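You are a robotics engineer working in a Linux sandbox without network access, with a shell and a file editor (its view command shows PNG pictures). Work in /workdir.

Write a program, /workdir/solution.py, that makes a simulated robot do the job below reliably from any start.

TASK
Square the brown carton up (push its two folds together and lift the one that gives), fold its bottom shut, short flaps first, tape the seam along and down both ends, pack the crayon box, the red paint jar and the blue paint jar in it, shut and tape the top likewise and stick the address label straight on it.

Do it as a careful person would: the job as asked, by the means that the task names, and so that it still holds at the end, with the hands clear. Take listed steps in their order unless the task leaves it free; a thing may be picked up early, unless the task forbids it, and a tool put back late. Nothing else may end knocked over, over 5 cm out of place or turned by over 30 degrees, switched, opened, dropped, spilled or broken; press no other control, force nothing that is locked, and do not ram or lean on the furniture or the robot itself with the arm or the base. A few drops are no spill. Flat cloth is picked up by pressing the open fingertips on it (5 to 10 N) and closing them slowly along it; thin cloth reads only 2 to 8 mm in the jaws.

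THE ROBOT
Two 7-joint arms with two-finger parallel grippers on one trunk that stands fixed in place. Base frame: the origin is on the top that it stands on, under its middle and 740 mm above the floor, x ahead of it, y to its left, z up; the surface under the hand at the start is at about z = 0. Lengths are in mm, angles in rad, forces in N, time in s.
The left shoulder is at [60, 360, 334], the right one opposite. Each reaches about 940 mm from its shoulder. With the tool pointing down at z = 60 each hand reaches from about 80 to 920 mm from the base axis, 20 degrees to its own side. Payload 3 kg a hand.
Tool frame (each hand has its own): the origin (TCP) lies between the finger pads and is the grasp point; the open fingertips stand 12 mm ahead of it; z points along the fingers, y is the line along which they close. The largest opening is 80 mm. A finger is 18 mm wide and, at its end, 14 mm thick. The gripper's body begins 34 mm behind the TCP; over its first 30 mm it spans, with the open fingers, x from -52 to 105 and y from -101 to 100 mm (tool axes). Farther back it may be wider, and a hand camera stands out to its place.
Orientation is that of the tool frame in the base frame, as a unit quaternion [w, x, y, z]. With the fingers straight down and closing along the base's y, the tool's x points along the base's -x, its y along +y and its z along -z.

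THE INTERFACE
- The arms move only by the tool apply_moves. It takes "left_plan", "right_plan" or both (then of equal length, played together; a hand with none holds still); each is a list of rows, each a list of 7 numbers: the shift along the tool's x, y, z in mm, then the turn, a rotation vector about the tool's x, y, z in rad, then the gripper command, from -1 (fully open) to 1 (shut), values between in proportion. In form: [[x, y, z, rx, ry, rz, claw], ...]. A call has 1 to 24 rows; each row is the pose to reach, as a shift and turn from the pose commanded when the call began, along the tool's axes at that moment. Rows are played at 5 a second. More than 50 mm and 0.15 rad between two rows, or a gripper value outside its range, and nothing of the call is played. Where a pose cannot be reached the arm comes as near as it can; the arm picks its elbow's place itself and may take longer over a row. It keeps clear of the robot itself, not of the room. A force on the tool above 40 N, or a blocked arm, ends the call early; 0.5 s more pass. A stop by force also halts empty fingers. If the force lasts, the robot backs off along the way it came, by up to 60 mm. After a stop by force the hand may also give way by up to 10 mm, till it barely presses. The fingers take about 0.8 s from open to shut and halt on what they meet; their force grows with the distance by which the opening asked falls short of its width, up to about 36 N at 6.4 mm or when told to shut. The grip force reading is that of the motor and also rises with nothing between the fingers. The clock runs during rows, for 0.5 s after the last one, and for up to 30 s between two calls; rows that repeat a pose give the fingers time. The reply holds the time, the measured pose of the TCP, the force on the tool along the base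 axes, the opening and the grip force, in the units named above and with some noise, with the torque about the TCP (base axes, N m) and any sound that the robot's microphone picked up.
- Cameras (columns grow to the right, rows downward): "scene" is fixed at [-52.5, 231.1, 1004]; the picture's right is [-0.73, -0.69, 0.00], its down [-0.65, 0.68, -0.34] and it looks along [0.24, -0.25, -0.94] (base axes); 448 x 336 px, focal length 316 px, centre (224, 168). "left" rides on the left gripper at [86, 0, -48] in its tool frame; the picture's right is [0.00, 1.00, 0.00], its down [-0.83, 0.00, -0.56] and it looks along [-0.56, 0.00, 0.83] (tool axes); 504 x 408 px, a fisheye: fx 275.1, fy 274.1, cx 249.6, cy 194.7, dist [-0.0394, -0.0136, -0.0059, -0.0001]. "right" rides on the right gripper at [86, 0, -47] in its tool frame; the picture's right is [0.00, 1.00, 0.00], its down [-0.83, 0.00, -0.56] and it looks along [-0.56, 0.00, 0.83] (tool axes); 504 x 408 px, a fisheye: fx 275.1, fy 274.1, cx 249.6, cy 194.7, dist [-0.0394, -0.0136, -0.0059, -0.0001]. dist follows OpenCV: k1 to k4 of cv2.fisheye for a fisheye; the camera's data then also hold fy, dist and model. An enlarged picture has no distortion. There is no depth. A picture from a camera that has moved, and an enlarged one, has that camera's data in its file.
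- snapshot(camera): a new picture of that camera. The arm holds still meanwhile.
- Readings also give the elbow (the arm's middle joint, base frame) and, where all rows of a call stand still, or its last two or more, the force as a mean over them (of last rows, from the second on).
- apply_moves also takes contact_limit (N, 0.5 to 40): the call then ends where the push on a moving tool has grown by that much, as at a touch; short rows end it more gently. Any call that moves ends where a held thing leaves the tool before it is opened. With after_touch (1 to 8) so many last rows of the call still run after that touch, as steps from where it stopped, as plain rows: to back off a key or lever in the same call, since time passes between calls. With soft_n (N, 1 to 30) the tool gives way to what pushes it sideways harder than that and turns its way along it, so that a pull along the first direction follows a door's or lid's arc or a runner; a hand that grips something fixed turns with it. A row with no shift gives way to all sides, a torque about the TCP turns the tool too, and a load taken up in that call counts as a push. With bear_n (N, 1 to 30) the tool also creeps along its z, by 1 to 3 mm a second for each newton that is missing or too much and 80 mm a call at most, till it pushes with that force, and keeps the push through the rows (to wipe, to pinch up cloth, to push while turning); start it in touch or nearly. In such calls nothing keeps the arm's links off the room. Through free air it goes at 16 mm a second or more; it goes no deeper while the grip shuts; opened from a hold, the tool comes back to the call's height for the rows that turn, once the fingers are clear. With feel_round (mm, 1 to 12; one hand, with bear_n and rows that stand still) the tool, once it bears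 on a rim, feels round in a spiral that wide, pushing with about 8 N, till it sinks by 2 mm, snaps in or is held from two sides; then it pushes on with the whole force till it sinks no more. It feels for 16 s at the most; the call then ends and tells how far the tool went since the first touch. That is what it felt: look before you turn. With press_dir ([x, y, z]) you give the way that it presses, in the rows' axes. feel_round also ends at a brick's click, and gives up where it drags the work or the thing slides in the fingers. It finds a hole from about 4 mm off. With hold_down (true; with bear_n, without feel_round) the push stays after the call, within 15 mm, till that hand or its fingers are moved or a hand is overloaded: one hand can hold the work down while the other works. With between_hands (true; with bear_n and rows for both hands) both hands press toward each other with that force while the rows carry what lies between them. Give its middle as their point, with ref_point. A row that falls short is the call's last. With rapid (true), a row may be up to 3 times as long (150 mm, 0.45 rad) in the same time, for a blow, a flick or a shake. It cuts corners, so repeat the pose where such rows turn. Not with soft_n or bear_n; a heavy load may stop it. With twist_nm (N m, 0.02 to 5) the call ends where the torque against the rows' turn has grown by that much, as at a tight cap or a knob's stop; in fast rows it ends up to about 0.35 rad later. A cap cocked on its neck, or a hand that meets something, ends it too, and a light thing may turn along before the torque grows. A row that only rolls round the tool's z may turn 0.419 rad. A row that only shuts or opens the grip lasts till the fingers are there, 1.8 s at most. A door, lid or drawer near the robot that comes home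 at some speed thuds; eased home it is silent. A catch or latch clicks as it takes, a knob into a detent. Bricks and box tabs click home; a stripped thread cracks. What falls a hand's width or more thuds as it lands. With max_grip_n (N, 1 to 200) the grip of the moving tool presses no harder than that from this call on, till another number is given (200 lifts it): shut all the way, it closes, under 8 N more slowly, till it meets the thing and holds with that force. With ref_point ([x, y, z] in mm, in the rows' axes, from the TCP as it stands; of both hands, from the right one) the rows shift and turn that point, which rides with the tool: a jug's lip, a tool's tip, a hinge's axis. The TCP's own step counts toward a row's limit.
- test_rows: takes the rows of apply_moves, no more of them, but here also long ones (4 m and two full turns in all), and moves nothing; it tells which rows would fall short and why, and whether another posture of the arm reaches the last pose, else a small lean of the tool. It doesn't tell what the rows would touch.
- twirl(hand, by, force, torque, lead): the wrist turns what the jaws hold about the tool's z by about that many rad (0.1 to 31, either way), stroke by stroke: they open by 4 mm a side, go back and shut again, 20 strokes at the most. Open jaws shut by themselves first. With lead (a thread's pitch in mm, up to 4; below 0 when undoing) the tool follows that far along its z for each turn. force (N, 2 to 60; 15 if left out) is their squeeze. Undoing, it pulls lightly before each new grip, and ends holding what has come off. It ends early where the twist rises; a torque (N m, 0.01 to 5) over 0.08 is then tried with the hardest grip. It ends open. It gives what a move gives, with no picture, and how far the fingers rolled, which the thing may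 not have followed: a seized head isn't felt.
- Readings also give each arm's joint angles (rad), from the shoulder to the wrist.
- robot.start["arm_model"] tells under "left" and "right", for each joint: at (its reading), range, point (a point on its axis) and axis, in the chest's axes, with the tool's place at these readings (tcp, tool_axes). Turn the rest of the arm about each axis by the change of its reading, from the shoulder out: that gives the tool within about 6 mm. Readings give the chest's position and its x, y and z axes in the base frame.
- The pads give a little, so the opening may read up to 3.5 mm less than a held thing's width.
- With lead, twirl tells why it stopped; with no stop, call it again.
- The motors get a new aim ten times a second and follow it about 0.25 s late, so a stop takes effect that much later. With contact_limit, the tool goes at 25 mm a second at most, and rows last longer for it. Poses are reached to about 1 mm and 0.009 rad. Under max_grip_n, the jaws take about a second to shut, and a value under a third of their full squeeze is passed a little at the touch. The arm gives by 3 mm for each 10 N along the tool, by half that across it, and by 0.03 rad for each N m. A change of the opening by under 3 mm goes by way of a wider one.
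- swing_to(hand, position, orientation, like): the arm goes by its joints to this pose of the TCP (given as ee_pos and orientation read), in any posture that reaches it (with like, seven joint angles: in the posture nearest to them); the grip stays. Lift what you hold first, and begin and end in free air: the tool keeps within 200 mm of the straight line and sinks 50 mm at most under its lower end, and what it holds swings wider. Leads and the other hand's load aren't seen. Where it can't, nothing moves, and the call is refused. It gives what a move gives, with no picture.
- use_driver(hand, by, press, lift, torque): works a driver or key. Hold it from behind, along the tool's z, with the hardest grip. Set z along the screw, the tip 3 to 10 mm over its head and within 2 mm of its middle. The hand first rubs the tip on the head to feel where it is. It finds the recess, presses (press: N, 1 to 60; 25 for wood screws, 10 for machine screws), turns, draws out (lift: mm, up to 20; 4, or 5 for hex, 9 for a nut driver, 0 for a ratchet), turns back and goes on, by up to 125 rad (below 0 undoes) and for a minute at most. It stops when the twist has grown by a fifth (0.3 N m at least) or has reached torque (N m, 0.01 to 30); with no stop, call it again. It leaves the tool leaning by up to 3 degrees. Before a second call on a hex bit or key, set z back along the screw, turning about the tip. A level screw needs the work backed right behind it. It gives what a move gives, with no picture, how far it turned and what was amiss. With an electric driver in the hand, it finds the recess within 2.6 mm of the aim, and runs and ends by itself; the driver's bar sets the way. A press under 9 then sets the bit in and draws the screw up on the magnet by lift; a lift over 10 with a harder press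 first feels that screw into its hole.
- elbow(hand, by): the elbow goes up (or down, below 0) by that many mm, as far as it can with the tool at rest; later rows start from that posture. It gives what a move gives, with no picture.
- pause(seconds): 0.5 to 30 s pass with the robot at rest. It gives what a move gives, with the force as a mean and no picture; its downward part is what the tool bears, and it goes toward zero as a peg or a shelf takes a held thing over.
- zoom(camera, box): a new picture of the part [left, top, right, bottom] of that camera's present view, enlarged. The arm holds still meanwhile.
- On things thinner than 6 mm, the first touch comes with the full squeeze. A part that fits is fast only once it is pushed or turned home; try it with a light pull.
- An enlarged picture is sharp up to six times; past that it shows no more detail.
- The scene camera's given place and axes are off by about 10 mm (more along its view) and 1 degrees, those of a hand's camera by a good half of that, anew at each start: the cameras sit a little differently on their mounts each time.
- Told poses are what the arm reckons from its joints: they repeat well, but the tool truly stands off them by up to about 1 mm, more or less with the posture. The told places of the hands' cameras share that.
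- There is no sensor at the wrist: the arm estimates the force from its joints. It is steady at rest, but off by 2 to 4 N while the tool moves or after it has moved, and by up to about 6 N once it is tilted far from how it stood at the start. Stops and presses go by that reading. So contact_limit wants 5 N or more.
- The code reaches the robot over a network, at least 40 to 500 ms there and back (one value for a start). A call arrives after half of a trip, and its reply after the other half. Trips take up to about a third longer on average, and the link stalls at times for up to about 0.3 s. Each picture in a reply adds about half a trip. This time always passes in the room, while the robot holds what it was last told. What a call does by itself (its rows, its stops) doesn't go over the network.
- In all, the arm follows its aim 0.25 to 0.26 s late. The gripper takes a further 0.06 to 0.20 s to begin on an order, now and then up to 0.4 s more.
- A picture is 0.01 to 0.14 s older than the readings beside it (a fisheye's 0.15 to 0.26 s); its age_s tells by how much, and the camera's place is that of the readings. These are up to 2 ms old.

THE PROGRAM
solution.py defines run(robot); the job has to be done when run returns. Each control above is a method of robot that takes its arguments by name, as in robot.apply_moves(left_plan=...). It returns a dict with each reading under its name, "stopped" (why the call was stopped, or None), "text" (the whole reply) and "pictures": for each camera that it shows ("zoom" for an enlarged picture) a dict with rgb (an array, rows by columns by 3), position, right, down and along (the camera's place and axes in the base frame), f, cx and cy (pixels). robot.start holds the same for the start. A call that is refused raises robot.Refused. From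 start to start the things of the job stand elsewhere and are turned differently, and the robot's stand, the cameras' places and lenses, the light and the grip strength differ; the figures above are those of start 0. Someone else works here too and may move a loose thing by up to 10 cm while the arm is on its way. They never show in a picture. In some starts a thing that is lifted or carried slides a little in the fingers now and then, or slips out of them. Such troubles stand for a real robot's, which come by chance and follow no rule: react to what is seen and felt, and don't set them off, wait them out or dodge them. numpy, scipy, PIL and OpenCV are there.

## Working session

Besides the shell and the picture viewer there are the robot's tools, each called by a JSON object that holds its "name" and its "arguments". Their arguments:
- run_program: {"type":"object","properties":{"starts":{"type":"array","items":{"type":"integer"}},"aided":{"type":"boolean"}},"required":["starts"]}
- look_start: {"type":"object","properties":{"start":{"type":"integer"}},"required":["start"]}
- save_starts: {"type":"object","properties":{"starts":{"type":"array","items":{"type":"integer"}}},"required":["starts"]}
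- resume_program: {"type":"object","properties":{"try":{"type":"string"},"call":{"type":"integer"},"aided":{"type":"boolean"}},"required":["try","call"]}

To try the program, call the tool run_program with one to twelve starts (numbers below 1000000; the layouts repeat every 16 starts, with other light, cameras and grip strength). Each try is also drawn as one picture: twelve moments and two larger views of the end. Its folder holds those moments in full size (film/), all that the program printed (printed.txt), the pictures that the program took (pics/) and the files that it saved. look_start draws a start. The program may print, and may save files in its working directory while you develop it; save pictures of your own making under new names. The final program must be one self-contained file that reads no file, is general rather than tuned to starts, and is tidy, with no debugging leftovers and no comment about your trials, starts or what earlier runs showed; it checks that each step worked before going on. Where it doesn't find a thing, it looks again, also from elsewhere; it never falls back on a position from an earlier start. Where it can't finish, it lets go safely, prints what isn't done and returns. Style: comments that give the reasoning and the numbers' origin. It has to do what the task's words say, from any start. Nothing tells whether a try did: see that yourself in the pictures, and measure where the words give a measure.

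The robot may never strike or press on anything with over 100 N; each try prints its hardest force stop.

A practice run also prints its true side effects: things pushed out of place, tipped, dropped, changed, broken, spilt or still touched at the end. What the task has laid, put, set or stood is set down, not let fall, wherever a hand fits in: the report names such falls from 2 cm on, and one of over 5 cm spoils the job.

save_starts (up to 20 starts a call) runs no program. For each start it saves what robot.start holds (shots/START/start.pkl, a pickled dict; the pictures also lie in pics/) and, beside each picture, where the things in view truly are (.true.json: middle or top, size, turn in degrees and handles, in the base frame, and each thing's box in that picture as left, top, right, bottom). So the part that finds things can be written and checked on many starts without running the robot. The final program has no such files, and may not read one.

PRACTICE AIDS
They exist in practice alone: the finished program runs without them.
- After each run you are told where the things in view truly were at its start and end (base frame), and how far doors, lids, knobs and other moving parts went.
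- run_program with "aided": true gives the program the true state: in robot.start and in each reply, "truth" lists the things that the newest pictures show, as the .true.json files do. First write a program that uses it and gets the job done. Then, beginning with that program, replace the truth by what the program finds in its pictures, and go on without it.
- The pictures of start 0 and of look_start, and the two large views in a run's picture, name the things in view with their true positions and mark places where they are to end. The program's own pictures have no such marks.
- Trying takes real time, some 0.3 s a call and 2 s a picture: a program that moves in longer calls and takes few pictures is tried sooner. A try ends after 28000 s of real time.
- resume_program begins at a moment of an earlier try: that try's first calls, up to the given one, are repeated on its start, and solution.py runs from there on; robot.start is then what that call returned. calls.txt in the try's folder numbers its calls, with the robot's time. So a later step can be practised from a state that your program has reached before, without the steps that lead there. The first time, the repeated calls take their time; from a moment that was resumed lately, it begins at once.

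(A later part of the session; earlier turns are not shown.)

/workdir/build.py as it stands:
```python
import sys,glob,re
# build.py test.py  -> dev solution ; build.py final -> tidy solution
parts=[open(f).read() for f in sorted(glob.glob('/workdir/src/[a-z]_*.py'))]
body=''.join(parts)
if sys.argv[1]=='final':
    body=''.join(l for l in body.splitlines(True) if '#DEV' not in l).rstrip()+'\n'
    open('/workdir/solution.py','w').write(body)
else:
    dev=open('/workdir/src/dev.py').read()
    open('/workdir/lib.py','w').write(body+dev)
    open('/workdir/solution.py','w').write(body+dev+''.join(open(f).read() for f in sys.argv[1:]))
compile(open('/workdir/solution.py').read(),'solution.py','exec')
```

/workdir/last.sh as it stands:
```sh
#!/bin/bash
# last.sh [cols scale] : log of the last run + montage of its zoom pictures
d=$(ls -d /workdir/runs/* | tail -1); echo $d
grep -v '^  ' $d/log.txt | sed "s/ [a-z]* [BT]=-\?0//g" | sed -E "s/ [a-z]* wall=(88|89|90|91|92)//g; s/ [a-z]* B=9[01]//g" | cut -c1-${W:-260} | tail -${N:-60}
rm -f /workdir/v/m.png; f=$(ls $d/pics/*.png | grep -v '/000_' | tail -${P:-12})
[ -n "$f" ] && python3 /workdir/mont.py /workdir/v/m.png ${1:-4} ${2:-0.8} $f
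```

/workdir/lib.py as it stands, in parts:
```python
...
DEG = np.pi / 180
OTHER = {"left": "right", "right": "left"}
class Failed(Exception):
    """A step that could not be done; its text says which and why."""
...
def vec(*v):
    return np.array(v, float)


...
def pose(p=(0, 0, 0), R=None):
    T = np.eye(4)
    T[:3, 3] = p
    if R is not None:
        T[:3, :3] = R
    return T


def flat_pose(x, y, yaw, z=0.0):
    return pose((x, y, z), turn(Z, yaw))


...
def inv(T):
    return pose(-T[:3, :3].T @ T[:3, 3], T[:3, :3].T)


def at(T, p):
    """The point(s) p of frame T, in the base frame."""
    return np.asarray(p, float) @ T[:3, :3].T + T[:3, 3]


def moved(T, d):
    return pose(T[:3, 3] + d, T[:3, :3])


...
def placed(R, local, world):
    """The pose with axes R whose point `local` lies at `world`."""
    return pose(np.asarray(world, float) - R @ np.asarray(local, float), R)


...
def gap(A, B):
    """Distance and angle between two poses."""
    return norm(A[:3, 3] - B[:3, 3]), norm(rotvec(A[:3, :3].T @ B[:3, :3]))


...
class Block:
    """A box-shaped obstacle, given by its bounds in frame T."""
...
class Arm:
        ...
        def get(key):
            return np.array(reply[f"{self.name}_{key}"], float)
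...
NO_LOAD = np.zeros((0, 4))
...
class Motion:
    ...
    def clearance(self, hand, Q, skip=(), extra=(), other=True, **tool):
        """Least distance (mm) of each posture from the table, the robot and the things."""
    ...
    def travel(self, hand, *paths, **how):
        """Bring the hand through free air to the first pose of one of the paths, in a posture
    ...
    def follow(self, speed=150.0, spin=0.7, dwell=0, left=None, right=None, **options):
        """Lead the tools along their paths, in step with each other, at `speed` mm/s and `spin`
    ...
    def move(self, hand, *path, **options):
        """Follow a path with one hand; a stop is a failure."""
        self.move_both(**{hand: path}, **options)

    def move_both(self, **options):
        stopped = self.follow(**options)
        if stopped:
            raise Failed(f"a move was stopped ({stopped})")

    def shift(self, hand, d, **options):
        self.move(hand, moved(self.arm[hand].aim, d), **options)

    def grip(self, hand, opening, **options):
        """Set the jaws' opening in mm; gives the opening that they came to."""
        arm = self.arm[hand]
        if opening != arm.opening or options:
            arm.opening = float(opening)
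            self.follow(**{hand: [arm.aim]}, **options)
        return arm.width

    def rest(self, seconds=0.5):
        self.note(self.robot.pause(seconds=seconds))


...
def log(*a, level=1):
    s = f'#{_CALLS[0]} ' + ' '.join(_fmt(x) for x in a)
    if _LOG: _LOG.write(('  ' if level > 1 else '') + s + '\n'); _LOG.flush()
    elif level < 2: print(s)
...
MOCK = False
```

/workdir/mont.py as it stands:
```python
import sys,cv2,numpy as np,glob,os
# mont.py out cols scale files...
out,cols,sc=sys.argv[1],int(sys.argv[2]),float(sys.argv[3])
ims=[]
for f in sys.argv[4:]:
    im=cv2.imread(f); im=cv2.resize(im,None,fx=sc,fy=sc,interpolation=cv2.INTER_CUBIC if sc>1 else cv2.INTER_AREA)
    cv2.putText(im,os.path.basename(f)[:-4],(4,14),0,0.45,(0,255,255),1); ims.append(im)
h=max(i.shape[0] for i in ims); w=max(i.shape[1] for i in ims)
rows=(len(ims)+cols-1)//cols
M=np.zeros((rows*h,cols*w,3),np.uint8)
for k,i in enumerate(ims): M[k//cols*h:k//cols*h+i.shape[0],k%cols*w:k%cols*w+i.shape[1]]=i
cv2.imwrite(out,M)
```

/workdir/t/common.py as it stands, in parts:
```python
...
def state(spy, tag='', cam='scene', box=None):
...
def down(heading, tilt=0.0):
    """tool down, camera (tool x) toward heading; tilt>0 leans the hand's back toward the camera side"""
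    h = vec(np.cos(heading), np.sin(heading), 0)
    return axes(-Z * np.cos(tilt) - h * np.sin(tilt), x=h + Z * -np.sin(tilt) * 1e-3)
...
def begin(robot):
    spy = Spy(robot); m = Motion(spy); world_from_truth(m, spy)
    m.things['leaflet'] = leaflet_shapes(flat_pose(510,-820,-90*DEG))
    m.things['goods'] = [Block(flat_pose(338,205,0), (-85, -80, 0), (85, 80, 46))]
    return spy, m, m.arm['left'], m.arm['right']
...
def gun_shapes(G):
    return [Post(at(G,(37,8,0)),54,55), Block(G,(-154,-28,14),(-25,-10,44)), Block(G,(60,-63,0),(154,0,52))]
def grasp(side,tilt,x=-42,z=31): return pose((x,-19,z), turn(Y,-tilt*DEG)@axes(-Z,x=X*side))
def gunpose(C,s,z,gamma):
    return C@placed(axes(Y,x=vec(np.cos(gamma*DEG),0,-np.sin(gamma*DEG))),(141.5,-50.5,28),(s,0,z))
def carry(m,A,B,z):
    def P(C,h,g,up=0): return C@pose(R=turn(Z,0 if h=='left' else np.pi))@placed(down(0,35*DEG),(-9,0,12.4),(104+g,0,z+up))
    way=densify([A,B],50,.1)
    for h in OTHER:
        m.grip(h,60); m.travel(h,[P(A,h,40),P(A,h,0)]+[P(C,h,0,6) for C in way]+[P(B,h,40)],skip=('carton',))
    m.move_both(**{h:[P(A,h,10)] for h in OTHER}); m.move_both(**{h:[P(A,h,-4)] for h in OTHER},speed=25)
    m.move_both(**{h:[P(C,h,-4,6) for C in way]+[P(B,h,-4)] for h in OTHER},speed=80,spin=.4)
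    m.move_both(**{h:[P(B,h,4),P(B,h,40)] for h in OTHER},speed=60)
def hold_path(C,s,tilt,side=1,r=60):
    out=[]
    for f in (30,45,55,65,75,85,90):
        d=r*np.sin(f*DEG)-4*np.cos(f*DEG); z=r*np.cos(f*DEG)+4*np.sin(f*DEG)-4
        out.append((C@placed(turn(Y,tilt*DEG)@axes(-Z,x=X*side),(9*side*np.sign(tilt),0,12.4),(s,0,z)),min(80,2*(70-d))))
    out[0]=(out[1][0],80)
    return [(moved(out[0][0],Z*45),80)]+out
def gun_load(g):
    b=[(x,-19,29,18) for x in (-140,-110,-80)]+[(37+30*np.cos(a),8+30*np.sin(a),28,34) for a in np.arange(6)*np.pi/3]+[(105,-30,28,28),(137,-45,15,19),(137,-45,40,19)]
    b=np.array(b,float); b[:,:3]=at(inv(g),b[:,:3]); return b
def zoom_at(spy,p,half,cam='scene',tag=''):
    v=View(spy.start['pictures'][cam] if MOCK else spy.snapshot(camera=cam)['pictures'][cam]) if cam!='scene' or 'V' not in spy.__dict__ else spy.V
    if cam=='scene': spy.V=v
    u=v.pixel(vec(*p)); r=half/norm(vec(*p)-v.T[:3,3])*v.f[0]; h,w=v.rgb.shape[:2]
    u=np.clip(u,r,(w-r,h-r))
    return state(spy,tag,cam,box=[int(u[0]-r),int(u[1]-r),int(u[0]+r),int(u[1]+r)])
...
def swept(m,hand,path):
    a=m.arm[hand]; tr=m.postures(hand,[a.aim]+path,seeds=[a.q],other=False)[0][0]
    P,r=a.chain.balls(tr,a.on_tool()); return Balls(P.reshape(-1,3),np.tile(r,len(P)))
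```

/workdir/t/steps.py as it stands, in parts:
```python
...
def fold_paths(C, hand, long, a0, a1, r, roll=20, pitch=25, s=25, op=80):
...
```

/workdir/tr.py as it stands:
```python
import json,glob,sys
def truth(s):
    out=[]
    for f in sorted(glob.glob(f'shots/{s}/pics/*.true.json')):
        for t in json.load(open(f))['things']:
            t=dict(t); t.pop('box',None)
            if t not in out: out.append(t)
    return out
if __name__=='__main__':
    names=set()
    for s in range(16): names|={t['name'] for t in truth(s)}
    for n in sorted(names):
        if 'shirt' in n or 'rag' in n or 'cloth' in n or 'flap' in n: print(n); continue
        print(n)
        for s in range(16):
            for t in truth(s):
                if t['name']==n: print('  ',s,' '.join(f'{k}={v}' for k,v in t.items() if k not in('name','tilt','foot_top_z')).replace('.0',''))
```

```bash
cd /workdir && python3 mont.py v/m.png 4 1.0 $(for s in $(seq 0 15); do echo shots/$s/pics/*scene.png; done); python3 tr.py | tail -110 | cut -c1-150; ls shots/0/pics; tail -30 runs/046_start14/log.txt | cut -c1-220
```

```text
   11 centre=[161, -103, 2] size=[200, 96, 4] yaw=-89
brown carton back top flap
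brown carton front top flap
brown carton inside
   0 top=[73, -164, 74] size=[188, 128] yaw=-107
   2 top=[123, -125, 74] size=[188, 128] yaw=-106
   3 top=[111, -147, 74] size=[188, 128] yaw=-61
   4 top=[68, -165, 74] size=[188, 128] yaw=-90
   5 top=[68, -165, 74] size=[188, 128] yaw=-90
   6 top=[68, -165, 74] size=[188, 128] yaw=-90
   7 top=[81, -87, 74] size=[188, 128] yaw=-88
   8 top=[68, -165, 74] size=[188, 128] yaw=-90
   9 top=[31, -180, 74] size=[188, 128] yaw=-87
   10 top=[50, -184, 74] size=[188, 128] yaw=-86
   11 top=[119, -104, 74] size=[188, 128] yaw=-89
   12 top=[68, -165, 74] size=[188, 128] yaw=-90
   13 top=[85, -130, 74] size=[188, 128] yaw=-95
   14 top=[68, -165, 74] size=[188, 128] yaw=-90
brown carton left top flap
brown carton right top flap
carton leaflet
   0 centre=[514, -173, 133] size=[420, 193, 265] yaw=-93
   1 centre=[526, -138, 133] size=[420, 193, 265] yaw=-97
   2 centre=[516, -170, 133] size=[420, 193, 265] yaw=-86
   3 centre=[497, -146, 133] size=[420, 193, 265] yaw=-82
   4 centre=[510, -165, 133] size=[420, 193, 265] yaw=-90
   5 centre=[510, -165, 133] size=[420, 193, 265] yaw=-90
   6 centre=[510, -165, 133] size=[420, 193, 265] yaw=-90
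   7 centre=[492, -173, 133] size=[420, 193, 265] yaw=-92
   8 centre=[510, -165, 133] size=[420, 193, 265] yaw=-90
   9 centre=[512, -188, 133] size=[420, 193, 265] yaw=-96
   10 centre=[514, -176, 133] size=[420, 193, 265] yaw=-97
   11 centre=[506, -164, 133] size=[420, 193, 265] yaw=-82
   12 centre=[510, -165, 133] size=[420, 193, 265] yaw=-90
   13 centre=[499, -191, 133] size=[420, 193, 265] yaw=-95
   14 centre=[510, -165, 133] size=[420, 193, 265] yaw=-90
   15 centre=[510, -165, 133] size=[420, 193, 265] yaw=-90
crayon box
   0 centre=[363, 158, 17] size=[95, 52, 22] yaw=-40
   1 centre=[285, 76, 17] size=[95, 52, 22] yaw=109
   2 centre=[245, 188, 17] size=[95, 52, 22] yaw=-111
   3 centre=[386, 235, 17] size=[95, 52, 22] yaw=171
   4 centre=[325, 256, 17] size=[95, 52, 22] yaw=179
   5 centre=[235, 63, 17] size=[95, 52, 22] yaw=-37
   6 centre=[321, 199, 17] size=[95, 52, 22] yaw=103
   7 centre=[348, 145, 17] size=[95, 52, 22] yaw=21
   8 centre=[263, 108, 17] size=[95, 52, 22] yaw=88
   9 centre=[299, 187, 17] size=[95, 52, 22] yaw=170
   10 centre=[214, 38, 17] size=[95, 52, 22] yaw=-86
   11 centre=[376, 143, 17] size=[95, 52, 22] yaw=12
   12 centre=[311, -17, 17] size=[95, 52, 22] yaw=4
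   13 centre=[308, 177, 17] size=[95, 52, 22] yaw=-179
   14 centre=[337, 247, 17] size=[95, 52, 22] yaw=-176
   15 centre=[265, 70, 17] size=[95, 52, 22] yaw=95
goods board
   0 centre=[392, 188, 3] size=[170, 160, 6] yaw=-43
   2 centre=[283, 171, 3] size=[170, 160, 6] yaw=-114
   3 centre=[377, 194, 3] size=[170, 160, 6] yaw=168
   4 centre=[322, 214, 3] size=[170, 160, 6] yaw=176
   5 centre=[262, 95, 3] size=[170, 160, 6] yaw=-40
   6 centre=[280, 192, 3] size=[170, 160, 6] yaw=100
   7 centre=[335, 184, 3] size=[170, 160, 6] yaw=18
   8 centre=[221, 111, 3] size=[170, 160, 6] yaw=85
   11 centre=[369, 184, 3] size=[170, 160, 6] yaw=9
   12 centre=[310, 25, 3] size=[170, 160, 6] yaw=1
   13 centre=[306, 135, 3] size=[170, 160, 6] yaw=178
   14 centre=[338, 205, 3] size=[170, 160, 6] yaw=-179
   15 centre=[223, 68, 3] size=[170, 160, 6] yaw=92
orange painting shirt
paint jar
   0 centre=[389, 252, 26] size=[48, 48, 40] yaw=-43
   0 centre=[455, 191, 26] size=[48, 48, 40] yaw=-43
   1 centre=[214, 9, 26] size=[48, 48, 40] yaw=106
   1 centre=[189, 96, 26] size=[48, 48, 40] yaw=106
   2 centre=[343, 194, 26] size=[48, 48, 40] yaw=-114
   2 centre=[306, 112, 26] size=[48, 48, 40] yaw=-114
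   3 centre=[412, 141, 26] size=[48, 48, 40] yaw=168
   3 centre=[324, 160, 26] size=[48, 48, 40] yaw=168
   4 centre=[364, 166, 26] size=[48, 48, 40] yaw=176
   4 centre=[274, 172, 26] size=[48, 48, 40] yaw=176
   5 centre=[257, 159, 26] size=[48, 48, 40] yaw=-40
   5 centre=[325, 100, 26] size=[48, 48, 40] yaw=-40
   6 centre=[243, 140, 26] size=[48, 48, 40] yaw=100
   6 centre=[228, 229, 26] size=[48, 48, 40] yaw=100
   7 centre=[278, 213, 26] size=[48, 48, 40] yaw=18
   7 centre=[364, 241, 26] size=[48, 48, 40] yaw=18
   8 centre=[173, 70, 26] size=[48, 48, 40] yaw=85
   8 centre=[180, 160, 26] size=[48, 48, 40] yaw=85
   9 centre=[324, 92, 26] size=[48, 48, 40] yaw=167
   9 centre=[236, 112, 26] size=[48, 48, 40] yaw=167
   10 centre=[300, 84, 26] size=[48, 48, 40] yaw=-89
   10 centre=[301, -6, 26] size=[48, 48, 40] yaw=-89
   11 centre=[318, 222, 26] size=[48, 48, 40] yaw=9
   11 centre=[407, 235, 26] size=[48, 48, 40] yaw=9
   12 centre=[264, 69, 26] size=[48, 48, 40] yaw=1
   12 centre=[354, 71, 26] size=[48, 48, 40] yaw=1
   13 centre=[350, 89, 26] size=[48, 48, 40] yaw=178
   13 centre=[260, 92, 26] size=[48, 48, 40] yaw=178
   14 centre=[384, 161, 26] size=[48, 48, 40] yaw=-179
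   14 centre=[294, 159, 26] size=[48, 48, 40] yaw=-179
   15 centre=[180, 21, 26] size=[48, 48, 40] yaw=92
   15 centre=[176, 111, 26] size=[48, 48, 40] yaw=92
purple painting shirt
red tape gun
   1 centre=[165, -541, 29] size=[307, 125, 58] yaw=13 handles=[[78, -580, 29]]
   5 centre=[170, -515, 29] size=[307, 125, 58] yaw=10 handles=[[81, -548, 29]]
   8 centre=[170, -515, 29] size=[307, 125, 58] yaw=10 handles=[[81, -548, 29]]
   10 centre=[172, -545, 29] size=[307, 125, 58] yaw=16 handles=[[87, -586, 29]]
   12 centre=[170, -515, 29] size=[307, 125, 58] yaw=10 handles=[[81, -548, 29]]
   15 centre=[170, -515, 29] size=[307, 125, 58] yaw=10 handles=[[81, -548, 29]]
000_left.json
000_left.png
000_left.true.json
000_right.json
000_right.png
000_right.true.json
000_scene.json
000_scene.png
000_scene.true.json
  #30 rows left t 734.0 [373.2 -207.2 147.9] err [-0.14 -0.47 1.37] 0.00 F [-1.50 -0.70 2.20] w 0.00 q [1.05 0.45 -0.01 2.12 -0.27 0.19 0.12] None
  #30 rows right t 734.0 [463.5 -216.8 147.8] err [0.84 0.47 1.27] 0.00 F [-1.00 2.20 5.70] w 0.00 q [0.09 0.07 0.15 2.50 0.49 0.80 -2.11] None
#30 56 None [1.23 -0.81 1.75] 3.95
  #31 TEXT taken
#31 STATE  back B=90 back T=53 back wall=91 brown carton [485.0, -183.0, 50.0] yaw -68.0 tilt 90; front B=90 front T=54 left T=99 left wall=89 right B=90 right T=96 right wall=89
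  #32 rows left t 735.5 [377.3 -205.4 141.7] err [-0.10 -0.44 2.28] 0.01 F [-0.60 -1.40 2.70] w 0.00 q [1.04 0.46 -0.01 2.12 -0.27 0.18 0.12] None
  #32 rows right t 735.5 [458.8 -218.6 140.6] err [0.20 0.44 1.18] 0.00 F [-1.90 3.80 6.40] w 0.00 q [0.09 0.08 0.15 2.52 0.50 0.78 -2.12] None
#32 64 None [2.64 -0.44 1.85] 4.55
  #33 TEXT taken
#33 STATE  back B=90 back T=60 back wall=91 brown carton [485.0, -183.0, 50.0] yaw -68.0 tilt 90; front B=90 front T=62 left T=99 left wall=89 right B=90 right T=96 right wall=89
  #34 rows left t 737.1 [381.1 -204.0 133.7] err [0.59 -0.39 1.93] 0.00 F [-0.90 -1.90 3.80] w 0.00 q [1.04 0.48 -0.01 2.11 -0.28 0.16 0.11] None
  #34 rows right t 737.1 [455.6 -220.0 133.2] err [0.11 0.39 1.43] 0.00 F [-0.30 3.60 7.10] w 0.00 q [0.09 0.09 0.15 2.53 0.51 0.76 -2.13] None
#34 72 None [2.40 -1.37 1.65] 5.45
  #35 TEXT taken
#35 STATE  back B=90 back T=69 back wall=91 brown carton [485.0, -183.0, 50.0] yaw -68.0 tilt 90; front B=90 front T=69 left T=99 left wall=89 right B=90 right T=96 right wall=89
  #36 rows left t 738.6 [383.6 -203.0 125.2] err [0.98 -0.31 1.49] 0.00 F [0.10 -1.60 2.70] w 0.00 q [1.04 0.50 -0.01 2.11 -0.28 0.15 0.11] None
  #36 rows right t 738.6 [453.3 -220.9 125.0] err [-0.08 0.41 1.29] 0.00 F [-1.50 2.60 6.00] w 0.00 q [0.09 0.11 0.16 2.54 0.52 0.74 -2.15] None
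#36 80 None [2.24 -0.10 1.65] 4.35
  #37 TEXT taken
#37 STATE  back B=90 back T=77 back wall=91 brown carton [485.0, -183.0, 50.0] yaw -68.0 tilt 90; front B=90 front T=78 left T=99 left wall=89 right B=90 right T=96 right wall=89
  #38 rows left t 740.0 [384.6 -202.3 119.4] err [0.99 -0.04 2.03] 0.00 F [1.50 -1.30 3.10] w 0.00 q [1.04 0.51 -0.02 2.10 -0.28 0.13 0.11] None
  #38 rows right t 740.0 [452.2 -221.4 118.7] err [-0.19 0.34 1.33] 0.00 F [-4.20 -0.30 7.20] w 0.00 q [0.09 0.12 0.16 2.54 0.53 0.73 -2.16] None
#38 88 None [1.59 2.41 2.05] 5.15
  #39 TEXT taken
#39 STATE  back B=90 back T=84 back wall=91 brown carton [485.0, -183.0, 50.0] yaw -68.0 tilt 90; front B=90 front T=84 left T=99 left wall=89 right B=90 right T=96 right wall=89
  #40 rows left t 741.4 [385.0 -202.3 116.0] err [1.28 -0.09 3.11] 0.00 F [0.50 0.10 6.40] w 0.00 q [1.04 0.52 -0.02 2.10 -0.28 0.13 0.11] None
  #40 rows right t 741.4 [451.9 -221.6 114.8] err [-0.38 0.19 1.91] 0.00 F [-3.30 1.90 9.90] w 0.00 q [0.09 0.13 0.16 2.54 0.54 0.71 -2.16] None
#40 96 None [1.58 1.38 1.75] 8.15
  #41 TEXT taken
#41 STATE  back B=90 back T=88 back wall=91 brown carton [485.0, -183.0, 50.0] yaw -68.0 tilt 90; front B=90 front T=90 left T=99 left wall=89 right B=90 right T=96 right wall=89
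```

View /workdir/v/m.png

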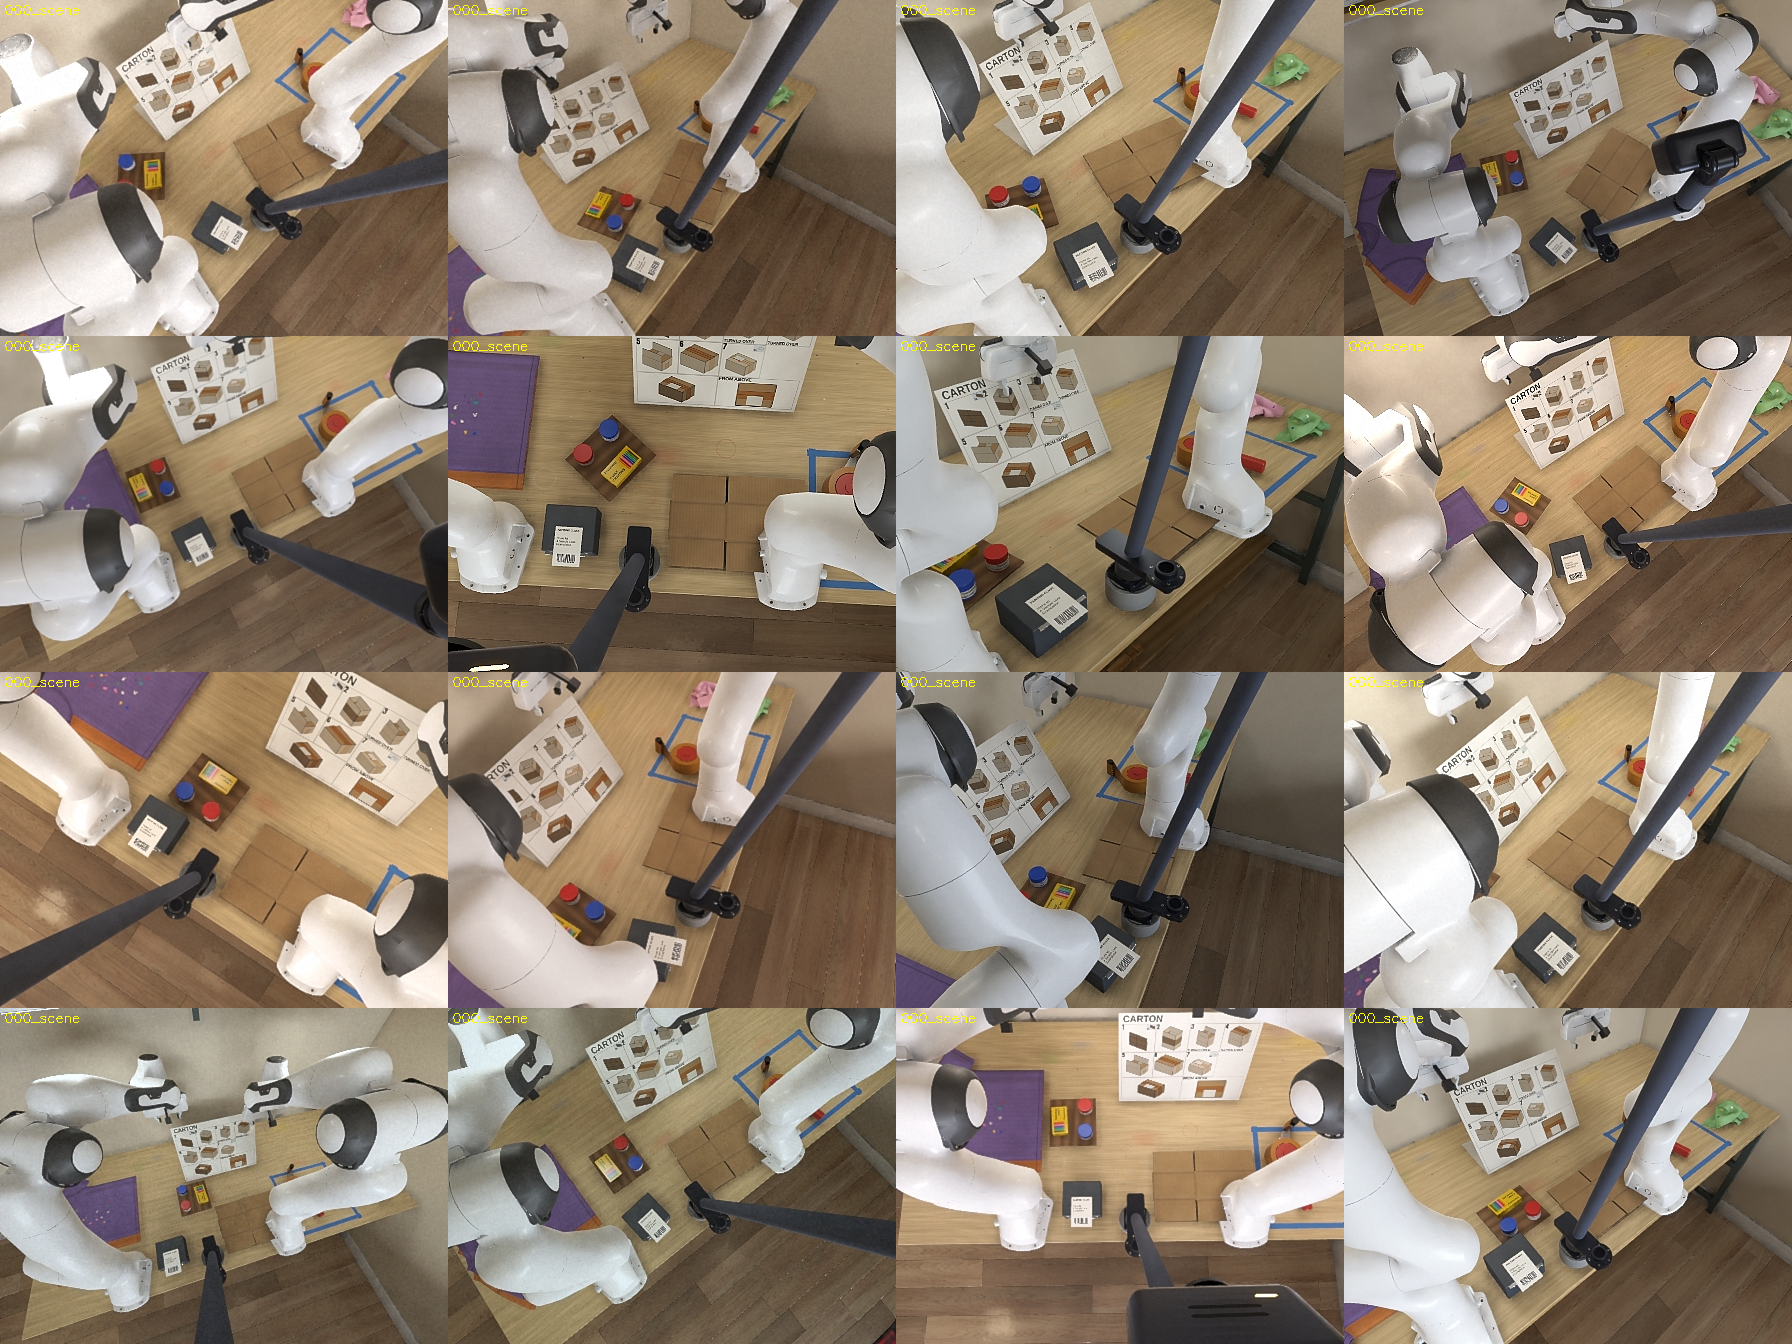

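View /workdir/runs/046_start14/film.png

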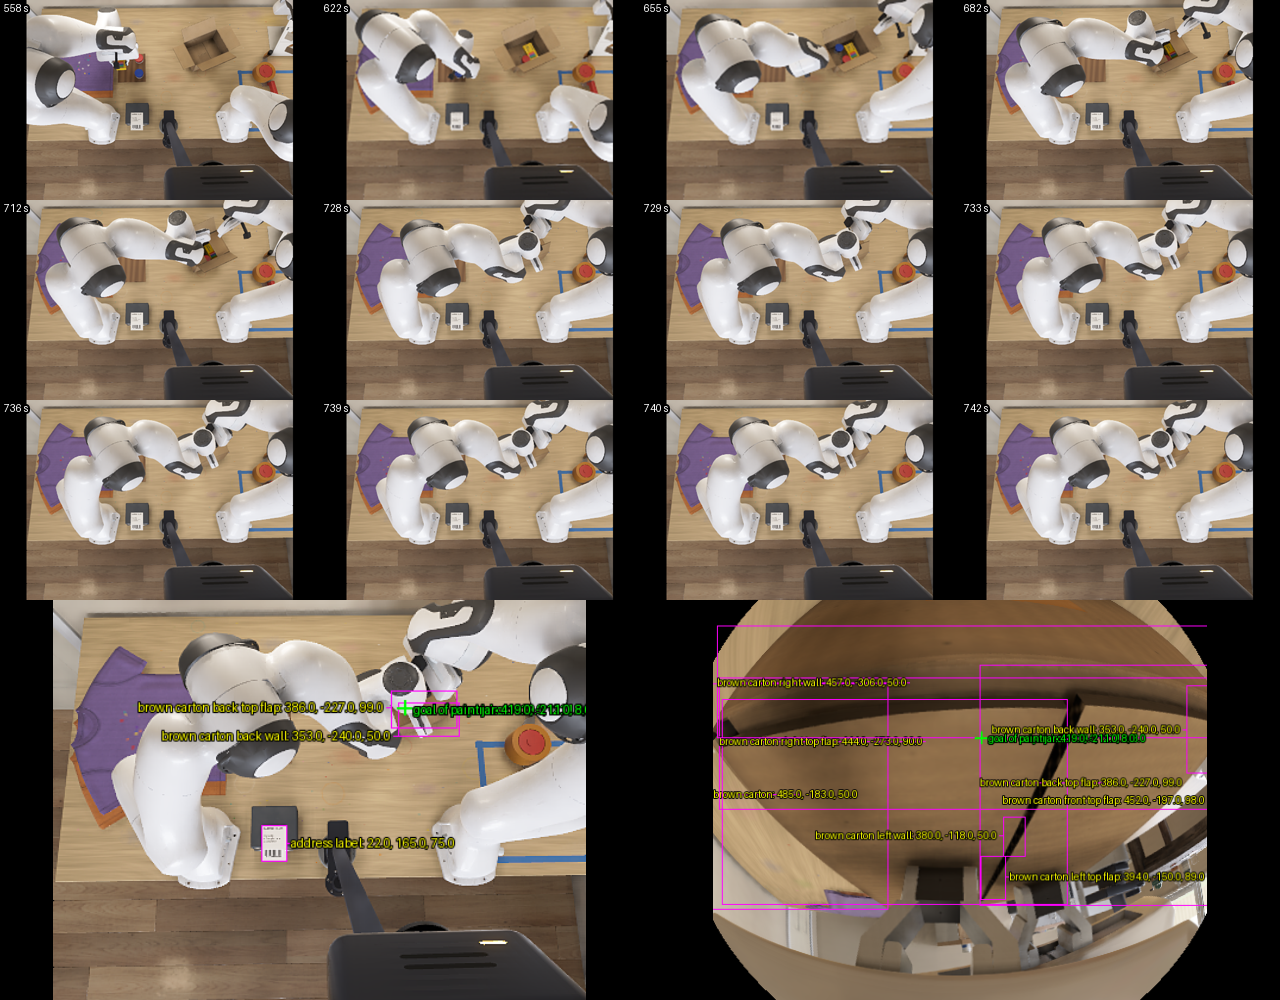

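```bash
cd /workdir && cat > t/e26.py <<'EOF'
def run(robot):
    spy,m,L,R=begin(robot)
    G=flat_pose(259,-562,10*DEG)
    m.things['gun']=gun_shapes(G); del m.things['goods']
    C=flat_pose(419,-212,112.5*DEG,50)
    m.things['carton']=[Block(C,(-104,-74,-50),(104,74,100))]
    m.rest(15)
    ps={h:min(fold_paths(C,h,1,10,96,60,6,22,18,0),key=lambda p:gap(p[-1],m.arm[h].T)[1]) for h in OTHER}
    m.move_both(**{h:ps[h][::-1]+[moved(ps[h][0],Z*60)] for h in OTHER},speed=80); state(spy)
    W=flat_pose(460,-140,108*DEG,50)
    carry(m,C,W,10); m.things['carton']=[Block(W,(-104,-74,-50),(104,74,100))]
    m.move_both(**{h:[moved(m.arm[h].aim,Z*80)] for h in OTHER}); state(spy)
    g=grasp(1,30); m.grip('right',50)
    m.travel('right',[moved(G@g,Z*60),G@g],skip=('gun',),fingers=False); m.move('right',G@g,speed=50); log('w',m.grip('right',0)); R.load=gun_load(g); del m.things['gun']
    m.shift('right',Z*80)
    C=moved(W,Z*52)
    def go(*ps,speed=30,look=True):
        st=m.follow(right=[gunpose(C,*a)@g for a in ps],speed=speed)
        G=inv(C)@R.T@inv(g)
        log(ps[-1],st,'roller',at(G,(141.5,-50.5,28)),'gam',np.arctan2(-G[2,0],G[0,0])/DEG,'F',R.force@C[:3,:3],'M',R.moment@C[:3,:3],'w',R.width,'LF',L.force@C[:3,:3])
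        if look:
            zoom_at(spy,at(C,(ps[-1][0],0,ps[-1][1])),100)
            if not MOCK: log('   gun off',(vec(*spy.truth['red tape gun']['centre'])-at(R.T@inv(g),(0,0,29)))@C[:3,:3])
        if st: raise Failed(st)
    P=[(-160,-45,50),(-108,-45,50),(-108,-5,50),(-110,5,50),(-106,11,55),(-90,10,70),(-68,6,85),(-40,6,88),(0,5,120),(60,4,130),(98,4,130),(110,6,130),(118,4,140),(119,-10,150),(108,-10,150),(108,-52,150),(112,-52,130),(135,-45,130),(170,-20,140)]
    m.travel('right',[gunpose(C,*a)@g for a in P],skip=('carton',))
    sw=swept(m,'right',[gunpose(C,*a)@g for a in P[1:8]])
    m.grip('left',80)
    hp=m.travel('left',*[hold_path(C,60,15,s) for s in (1,-1)],skip=('carton',),extra=[sw])
    m.move('left',*hp[1:],speed=40); log(L.force); m.move('left',moved(L.aim,-Z*6),speed=30); log(L.force)
    go((-118,-45,50),look=False); go(P[1]); go(P[2]); go(*P[3:5],look=False); go(*P[5:7],look=False); go(P[7])
    S=C@placed(down(-np.pi/2,36*DEG),(9,0,12.4),(10,-65,-2))
    m.shift('left',Z*30); m.move('left',(moved(S,Z*30),70))
    sw=swept(m,'right',[gunpose(C,*a)@g for a in P[8:]])
    m.travel('left',[moved(S,Z*30),S],skip=('carton',),extra=[sw])
    m.move('left',moved(S,-Z*4),speed=30); log(L.force,m.clearance('left',L.q,('carton',),extra=[sw]))
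    go(P[8],speed=50,look=False); go(P[9],speed=50,look=False); go(P[10],speed=50)
    go(*P[11:14],look=False); go(P[14],look=False); go(P[15])
    for a in ((109,-52,140),(110,-52,134),(112,-52,130)): go(a,look=False)
    go(*P[-2:],look=False); m.shift('left',Z*80); zoom_at(spy,at(C,(0,0,0)),150)
    H=flat_pose(170,-515,10*DEG)@pose((10,-14,0))
    m.travel('right',[moved(H@g,vec(60,-60,60)),moved(H@g,Z*25)]); m.move('right',moved(H@g,Z*25),moved(H@g,Z*1.5),speed=50); log(R.force,R.q); m.grip('right',50); R.load=NO_LOAD
    m.move('right',moved(H@g,Z*45),moved(H@g,vec(60,-60,80))); state(spy,cam='right'); log(spy.truth.get('red tape gun'))
EOF
python3 build.py t/common.py t/steps.py t/e26.py && time python3 mock.py 14 046 | cut -c1-200 | grep -v roller
```

```text
#3 STATE  
#17 STATE  
#25 w 0.00
#26 choices right 3 (-63 -63 -63)
#26 choices right 4 (-63 -63 -63 -63)
#26 choices right 5 (-63 -63 -63 -63)
#26 choices right 2 (-63 -63)
#26 choices right 5 (-63 -63 -63 -63)
#26 choices right 2 (-63 -63)Traceback (most recent call last):
  File "/workdir/mock.py", line 42, in <module>
    g['run'](m); print('mock ok',m.t,'s',m.n,'calls')
    ~~~~~~~~^^^
  File "/workdir/solution.py", line 935, in run
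    m.travel('right',[gunpose(C,*a)@g for a in P],skip=('carton',))
    ~~~~~~~~^^^^^^^^^^^^^^^^^^^^^^^^^^^^^^^^^^^^^^^^^^^^^^^^^^^^^^^
  File "/workdir/solution.py", line 441, in travel
    raise Failed(f"the {hand} hand found no way to {np.round(poses_of(paths[0])[0][:3, 3])}")
<run_path>.Failed: the right hand found no way to [ 550. -428.  177.]

real	0m1.535s
user	0m1.609s
sys	0m0.095s
```

```bash
cd /workdir && sed -i "s/m.travel('right',\[gunpose(C,\*a)@g for a in P\],skip=('carton',))/m.travel('right',[gunpose(C,*a)@g for a in P],skip=('carton',),other=False)/" t/e26.py && python3 build.py t/common.py t/steps.py t/e26.py && time python3 mock.py 14 046 | cut -c1-200 | grep -v roller
```

```text
#3 STATE  
#17 STATE  
#25 w 0.00
#36 [0.00 0.00 0.00]
#37 [0.00 0.00 0.00]
#40 STATE  
#42 STATE  
#46 STATE  
#51 [0.00 0.00 0.00] [18.3]
#55 STATE  
#59 STATE  
#65 STATE  
#65 choices right 3 (0 0 0)
#73 [0.00 0.00 0.00] [-2.73 0.76 1.18 2.83 2.11 -0.21 -0.77]
#76 STATE  
#76 None
mock ok 124.40000000000005 s 77 calls
real	0m3.794s
user	0m3.715s
sys	0m0.282s
```

```bash
cd /workdir && sed -i "s/moved(H@g,Z\*25)\]); m.move/moved(H@g,Z*25)],least=-5); m.move/" t/e26.py && python3 build.py t/common.py t/steps.py t/e26.py
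```

```text
(no output)
```

{"name": "resume_program", "arguments": {"try": "046_start14", "call": 484, "aided": true}}

```text
start 14: the program ran to its end; ended at 905 s after 80 calls; force stops 0; side effects: none; picture: runs/047_start14/film.png
truly, at the start (base frame, mm): crayon box middle [337.0, 247.0, 17.0], turned -176.0 degrees; brown carton inside top [68.0, -165.0, 74.0], turned -90.0 degrees; paint jar middle [384.0, 161.0, 26.0], turned -179.0 degrees; paint jar middle [294.0, 159.0, 26.0], turned -179.0 degrees; address label middle [22.0, 165.0, 75.0], turned -90.0 degrees; carton leaflet middle [510.0, -165.0, 133.0], turned -90.0 degrees; goods board middle [338.0, 205.0, 3.0], turned -179.0 degrees; purple painting shirt middle [370.0, 541.0, 6.0], its own corners (two of the hem, then the upper outer ends) [[203.0, 310.0, 8.0], [536.0, 310.0, 3.0], [622.0, 655.0, 3.0], [118.0, 655.0, 8.0]], the middle of its top edge [370.0, 744.0, 6.0], 100% lying open; orange painting shirt middle [330.0, 541.0, 2.0], its own corners (two of the hem, then the upper outer ends) [[163.0, 310.0, 2.0], [497.0, 310.0, 2.0], [582.0, 656.0, 2.0], [78.0, 656.0, 3.0]], the middle of its top edge [330.0, 744.0, 2.0], 100% lying open
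truly, at the end (base frame, mm): brown carton middle [529.0, -117.0, 50.0], turned -73.0 degrees; address label middle [22.0, 165.0, 75.0], turned -90.0 degrees; brown carton front top flap middle [495.0, -128.0, 98.0], turned to 90.7 degrees (shut 90.0, open 0.0); red tape gun middle [183.0, -528.0, 29.0], turned 10.0 degrees; brown carton left top flap middle [442.0, -76.0, 89.0], turned to 98.5 degrees (shut 90.0, open 0.0); brown carton back top flap middle [427.0, -152.0, 98.0], turned to 90.6 degrees (shut 90.0, open 0.0); brown carton right top flap middle [480.0, -203.0, 90.0], turned to 96.4 degrees (shut 90.0, open 0.0); brown carton left wall middle [431.0, -43.0, 50.0], turned to 88.9 degrees (shut 90.0, open 0.0); brown carton right wall middle [491.0, -237.0, 50.0], turned to 88.9 degrees (shut 90.0, open 0.0); brown carton back wall middle [393.0, -162.0, 50.0], turned to 91.1 degrees (shut 90.0, open 0.0); brown carton right bottom flap middle [480.0, -203.0, 5.0], turned to 89.7 degrees (shut 90.0, open 0.0); brown carton back bottom flap middle [427.0, -152.0, 2.0], turned to 90.0 degrees (shut 90.0, open 0.0); pink rag middle [259.0, -897.0, 18.0], its own corners [[255.0, -934.0, 1.0], [303.0, -817.0, 3.0], [286.0, -844.0, 25.0], [194.0, -1008.0, 1.0]], 29% lying open; green rag middle [73.0, -893.0, 18.0], its own corners [[6.0, -955.0, 3.0], [42.0, -883.0, 1.0], [102.0, -765.0, 1.0], [63.0, -940.0, 4.0]], 27% lying open; carton leaflet middle [497.0, -826.0, 133.0], turned -91.0 degrees; goods board middle [338.0, 205.0, 3.0], turned -179.0 degrees
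truly, parts that move: brown carton right top flap turns from 90 (shut) to 0 (open) degrees: 80.7 at the start, 80.7 to 158.7 on the way, 96.4 at the end; brown carton left top flap turns from 90 (shut) to 0 (open) degrees: 84.7 at the start, 84.7 to 162.3 on the way, 98.5 at the end; brown carton right wall turns from 90 (shut) to 0 (open) degrees: 88.9 at the start, 88.9 to 88.9 on the way, 88.9 at the end; brown carton left wall turns from 90 (shut) to 0 (open) degrees: 88.9 at the start, 88.9 to 88.9 on the way, 88.9 at the end; brown carton front top flap turns from 90 (shut) to 0 (open) degrees: -51.4 at the start, -51.4 to 90.8 on the way, 90.7 at the end; brown carton back top flap turns from 90 (shut) to 0 (open) degrees: -51.1 at the start, -51.1 to 90.7 on the way, 90.6 at the end; brown carton right bottom flap turns from 90 (shut) to 0 (open) degrees: 89.8 at the start, 89.7 to 89.8 on the way, 89.7 at the end; brown carton back wall turns from 90 (shut) to 0 (open) degrees: 91.1 at the start, 91.1 to 91.1 on the way, 91.1 at the end
```

```bash
cd /workdir && ./last.sh 4 0.8
```

```text
/workdir/runs/047_start14
#3 STATE  back T=48 brown carton [485.0, -184.0, 50.0] yaw -68.0 tilt 90; front T=49 left T=99 right T=96
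#17 STATE  back T=48 brown carton [529.0, -118.0, 50.0] yaw -73.0 tilt 90; front T=49 left T=98 right T=96
#25 w 21.8
#37 [-1.20 0.70 5.40]
#38 [-0.50 1.30 8.10]
#39 (-118 -45 50) None roller [-118.2 -0.07 -44.8] gam 49.9 F [0.99 -0.85 -1.10] M [0.36 0.10 0.15] w 21.8 LF [1.23 0.23 7.90]
#40 TEXT heard: rip
#40 (-108 -45 50) None roller [-115.0 -1.06 -49.5] gam 51.7 F [-7.33 -0.25 -1.30] M [0.25 0.98 0.10] w 21.8 LF [3.53 1.80 7.50]
#42 STATE  back T=91 brown carton [529.0, -116.0, 50.0] yaw -73.0 tilt 90; front T=91 left T=98 red tape gun [534.0, -369.0, 133.0] yaw 109.0 tilt 89; right T=96
#42    gun off [1.61 -0.26 0.64]
#43 TEXT heard: rip
#43 (-108 -5 50) None roller [-114.8 -0.03 -9.24] gam 51.7 F [-4.43 0.28 -1.80] M [0.32 1.13 0.06] w 21.8 LF [3.06 1.64 7.40]
#44 STATE  back T=91 brown carton [529.0, -116.0, 50.0] yaw -73.0 tilt 90; front T=91 left T=98 red tape gun [534.0, -369.0, 173.0] yaw 109.0 tilt 89; right T=96
#44    gun off [1.39 -0.95 0.44]
#45 (-106 11 55) None roller [-105.8 0.98 11.6] gam 54.9 F [2.47 -0.17 -2.30] M [0.24 0.25 -0.06] w 21.8 LF [2.80 1.51 7.80]
#46 TEXT heard: rip
#46 (-68 6 85) None roller [-65.9 0.37 9.23] gam 84.4 F [-0.50 -0.26 9.10] M [0.31 -0.36 -0.01] w 21.8 LF [2.37 0.81 7.50]
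#47 TEXT heard: rip
#47 (-40 6 88) None roller [-38.3 -0.19 9.35] gam 87.4 F [-0.34 -1.05 9.10] M [0.31 -0.34 0.17] w 21.8 LF [2.49 0.87 8.10]
#48 STATE  back T=91 brown carton [529.0, -116.0, 50.0] yaw -73.0 tilt 90; front T=91 left T=98 red tape gun [488.0, -229.0, 250.0] yaw 124.0 tilt 89; right T=96
#48    gun off [1.93 -0.41 -0.38]
#53 [-3.50 1.20 6.60] [18.5]
#54 TEXT heard: rip, rip
#54 (0 5 120) None roller [-2.26 -0.08 8.20] gam 120.9 F [0.23 -1.55 7.10] M [0.34 0.34 0.06] w 22.1 LF [2.22 2.96 6.20]
#55 TEXT heard: rip, rip
#55 (60 4 130) None roller [57.6 0.30 8.10] gam 131.0 F [1.08 -0.24 5.30] M [0.26 0.42 -0.01] w 22.1 LF [2.06 3.11 6.10]
#56 TEXT heard: rip
#56 (98 4 130) None roller [95.1 -0.68 7.78] gam 131.2 F [0.48 -0.47 6.00] M [0.35 0.50 0.05] w 22.1 LF [1.40 3.01 5.90]
#57 STATE  back T=91 brown carton [529.0, -116.0, 50.0] yaw -73.0 tilt 90; front T=91 left T=98 red tape gun [413.0, 3.0, 249.0] yaw -73.0 tilt 89; right T=96
#57    gun off [0.26 -0.28 -0.51]
#58 (119 -10 150) None roller [118.9 0.22 -10.1] gam 149.9 F [3.01 -0.77 -1.90] M [0.24 -0.47 -0.04] w 21.8 LF [1.28 2.63 6.30]
#59 TEXT heard: rip
#59 (108 -10 150) None roller [114.9 0.43 -12.9] gam 148.4 F [8.80 -1.39 -2.40] M [0.21 -1.08 0.01] w 21.8 LF [-2.86 2.19 5.20]
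#60 TEXT heard: rip, snap, rip
#60 (108 -52 150) None roller [114.4 0.56 -55.4] gam 148.5 F [6.21 -0.96 0.40] M [0.40 -1.20 0.22] w 21.8 LF [-3.37 1.94 5.00]
#61 STATE  back T=91 brown carton [529.0, -118.0, 50.0] yaw -73.0 tilt 90; front T=91 left T=98 red tape gun [394.0, 58.0, 161.0] yaw -73.0 tilt 89; right T=96
#61    gun off [-0.01 -0.55 -2.48]
#62 (109 -52 140) None roller [114.1 0.61 -53.9] gam 138.9 F [7.15 -0.01 -2.70] M [0.23 -1.00 -0.06] w 21.8 LF [-3.02 2.03 4.90]
#63 (110 -52 134) None roller [113.8 -0.23 -53.6] gam 133.2 F [5.98 -0.68 -3.50] M [0.30 -0.81 -0.14] w 21.8 LF [-3.37 1.94 5.00]
#64 TEXT heard: snap
#64 (112 -52 130) None roller [115.0 -0.24 -53.1] gam 129.1 F [5.45 -1.35 -3.90] M [0.08 -0.77 0.15] w 21.8 LF [-3.11 2.06 5.40]
#65 (170 -20 140) None roller [170.4 -0.32 -19.8] gam 139.9 F [0.70 -1.07 -2.80] M [0.21 -0.43 0.00] w 21.8 LF [-3.46 1.65 5.20]
#67 STATE  back T=91 brown carton [529.0, -117.0, 50.0] yaw -73.0 tilt 90; front T=91 left T=98 red tape gun [383.0, 95.0, 210.0] yaw -73.0 tilt 89; right T=96
#67 choices right 0 ()
#77 [-1.10 1.80 -1.10] [-2.49 0.61 0.43 2.79 -2.28 -0.20 -3.14]
#80 STATE  back T=91 brown carton [529.0, -117.0, 50.0] yaw -73.0 tilt 90; front T=91 left T=98 right T=96
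#80 {'name': 'red tape gun', 'centre': [183.0, -528.0, 29.0], 'size': [307.0, 125.0, 58.0], 'yaw': 10.0, 'tilt': 0, 'foot_top_z': [0.0, 58.0], 'handles': [[94.0, -561.0, 29.0]], 'call': 80}
```

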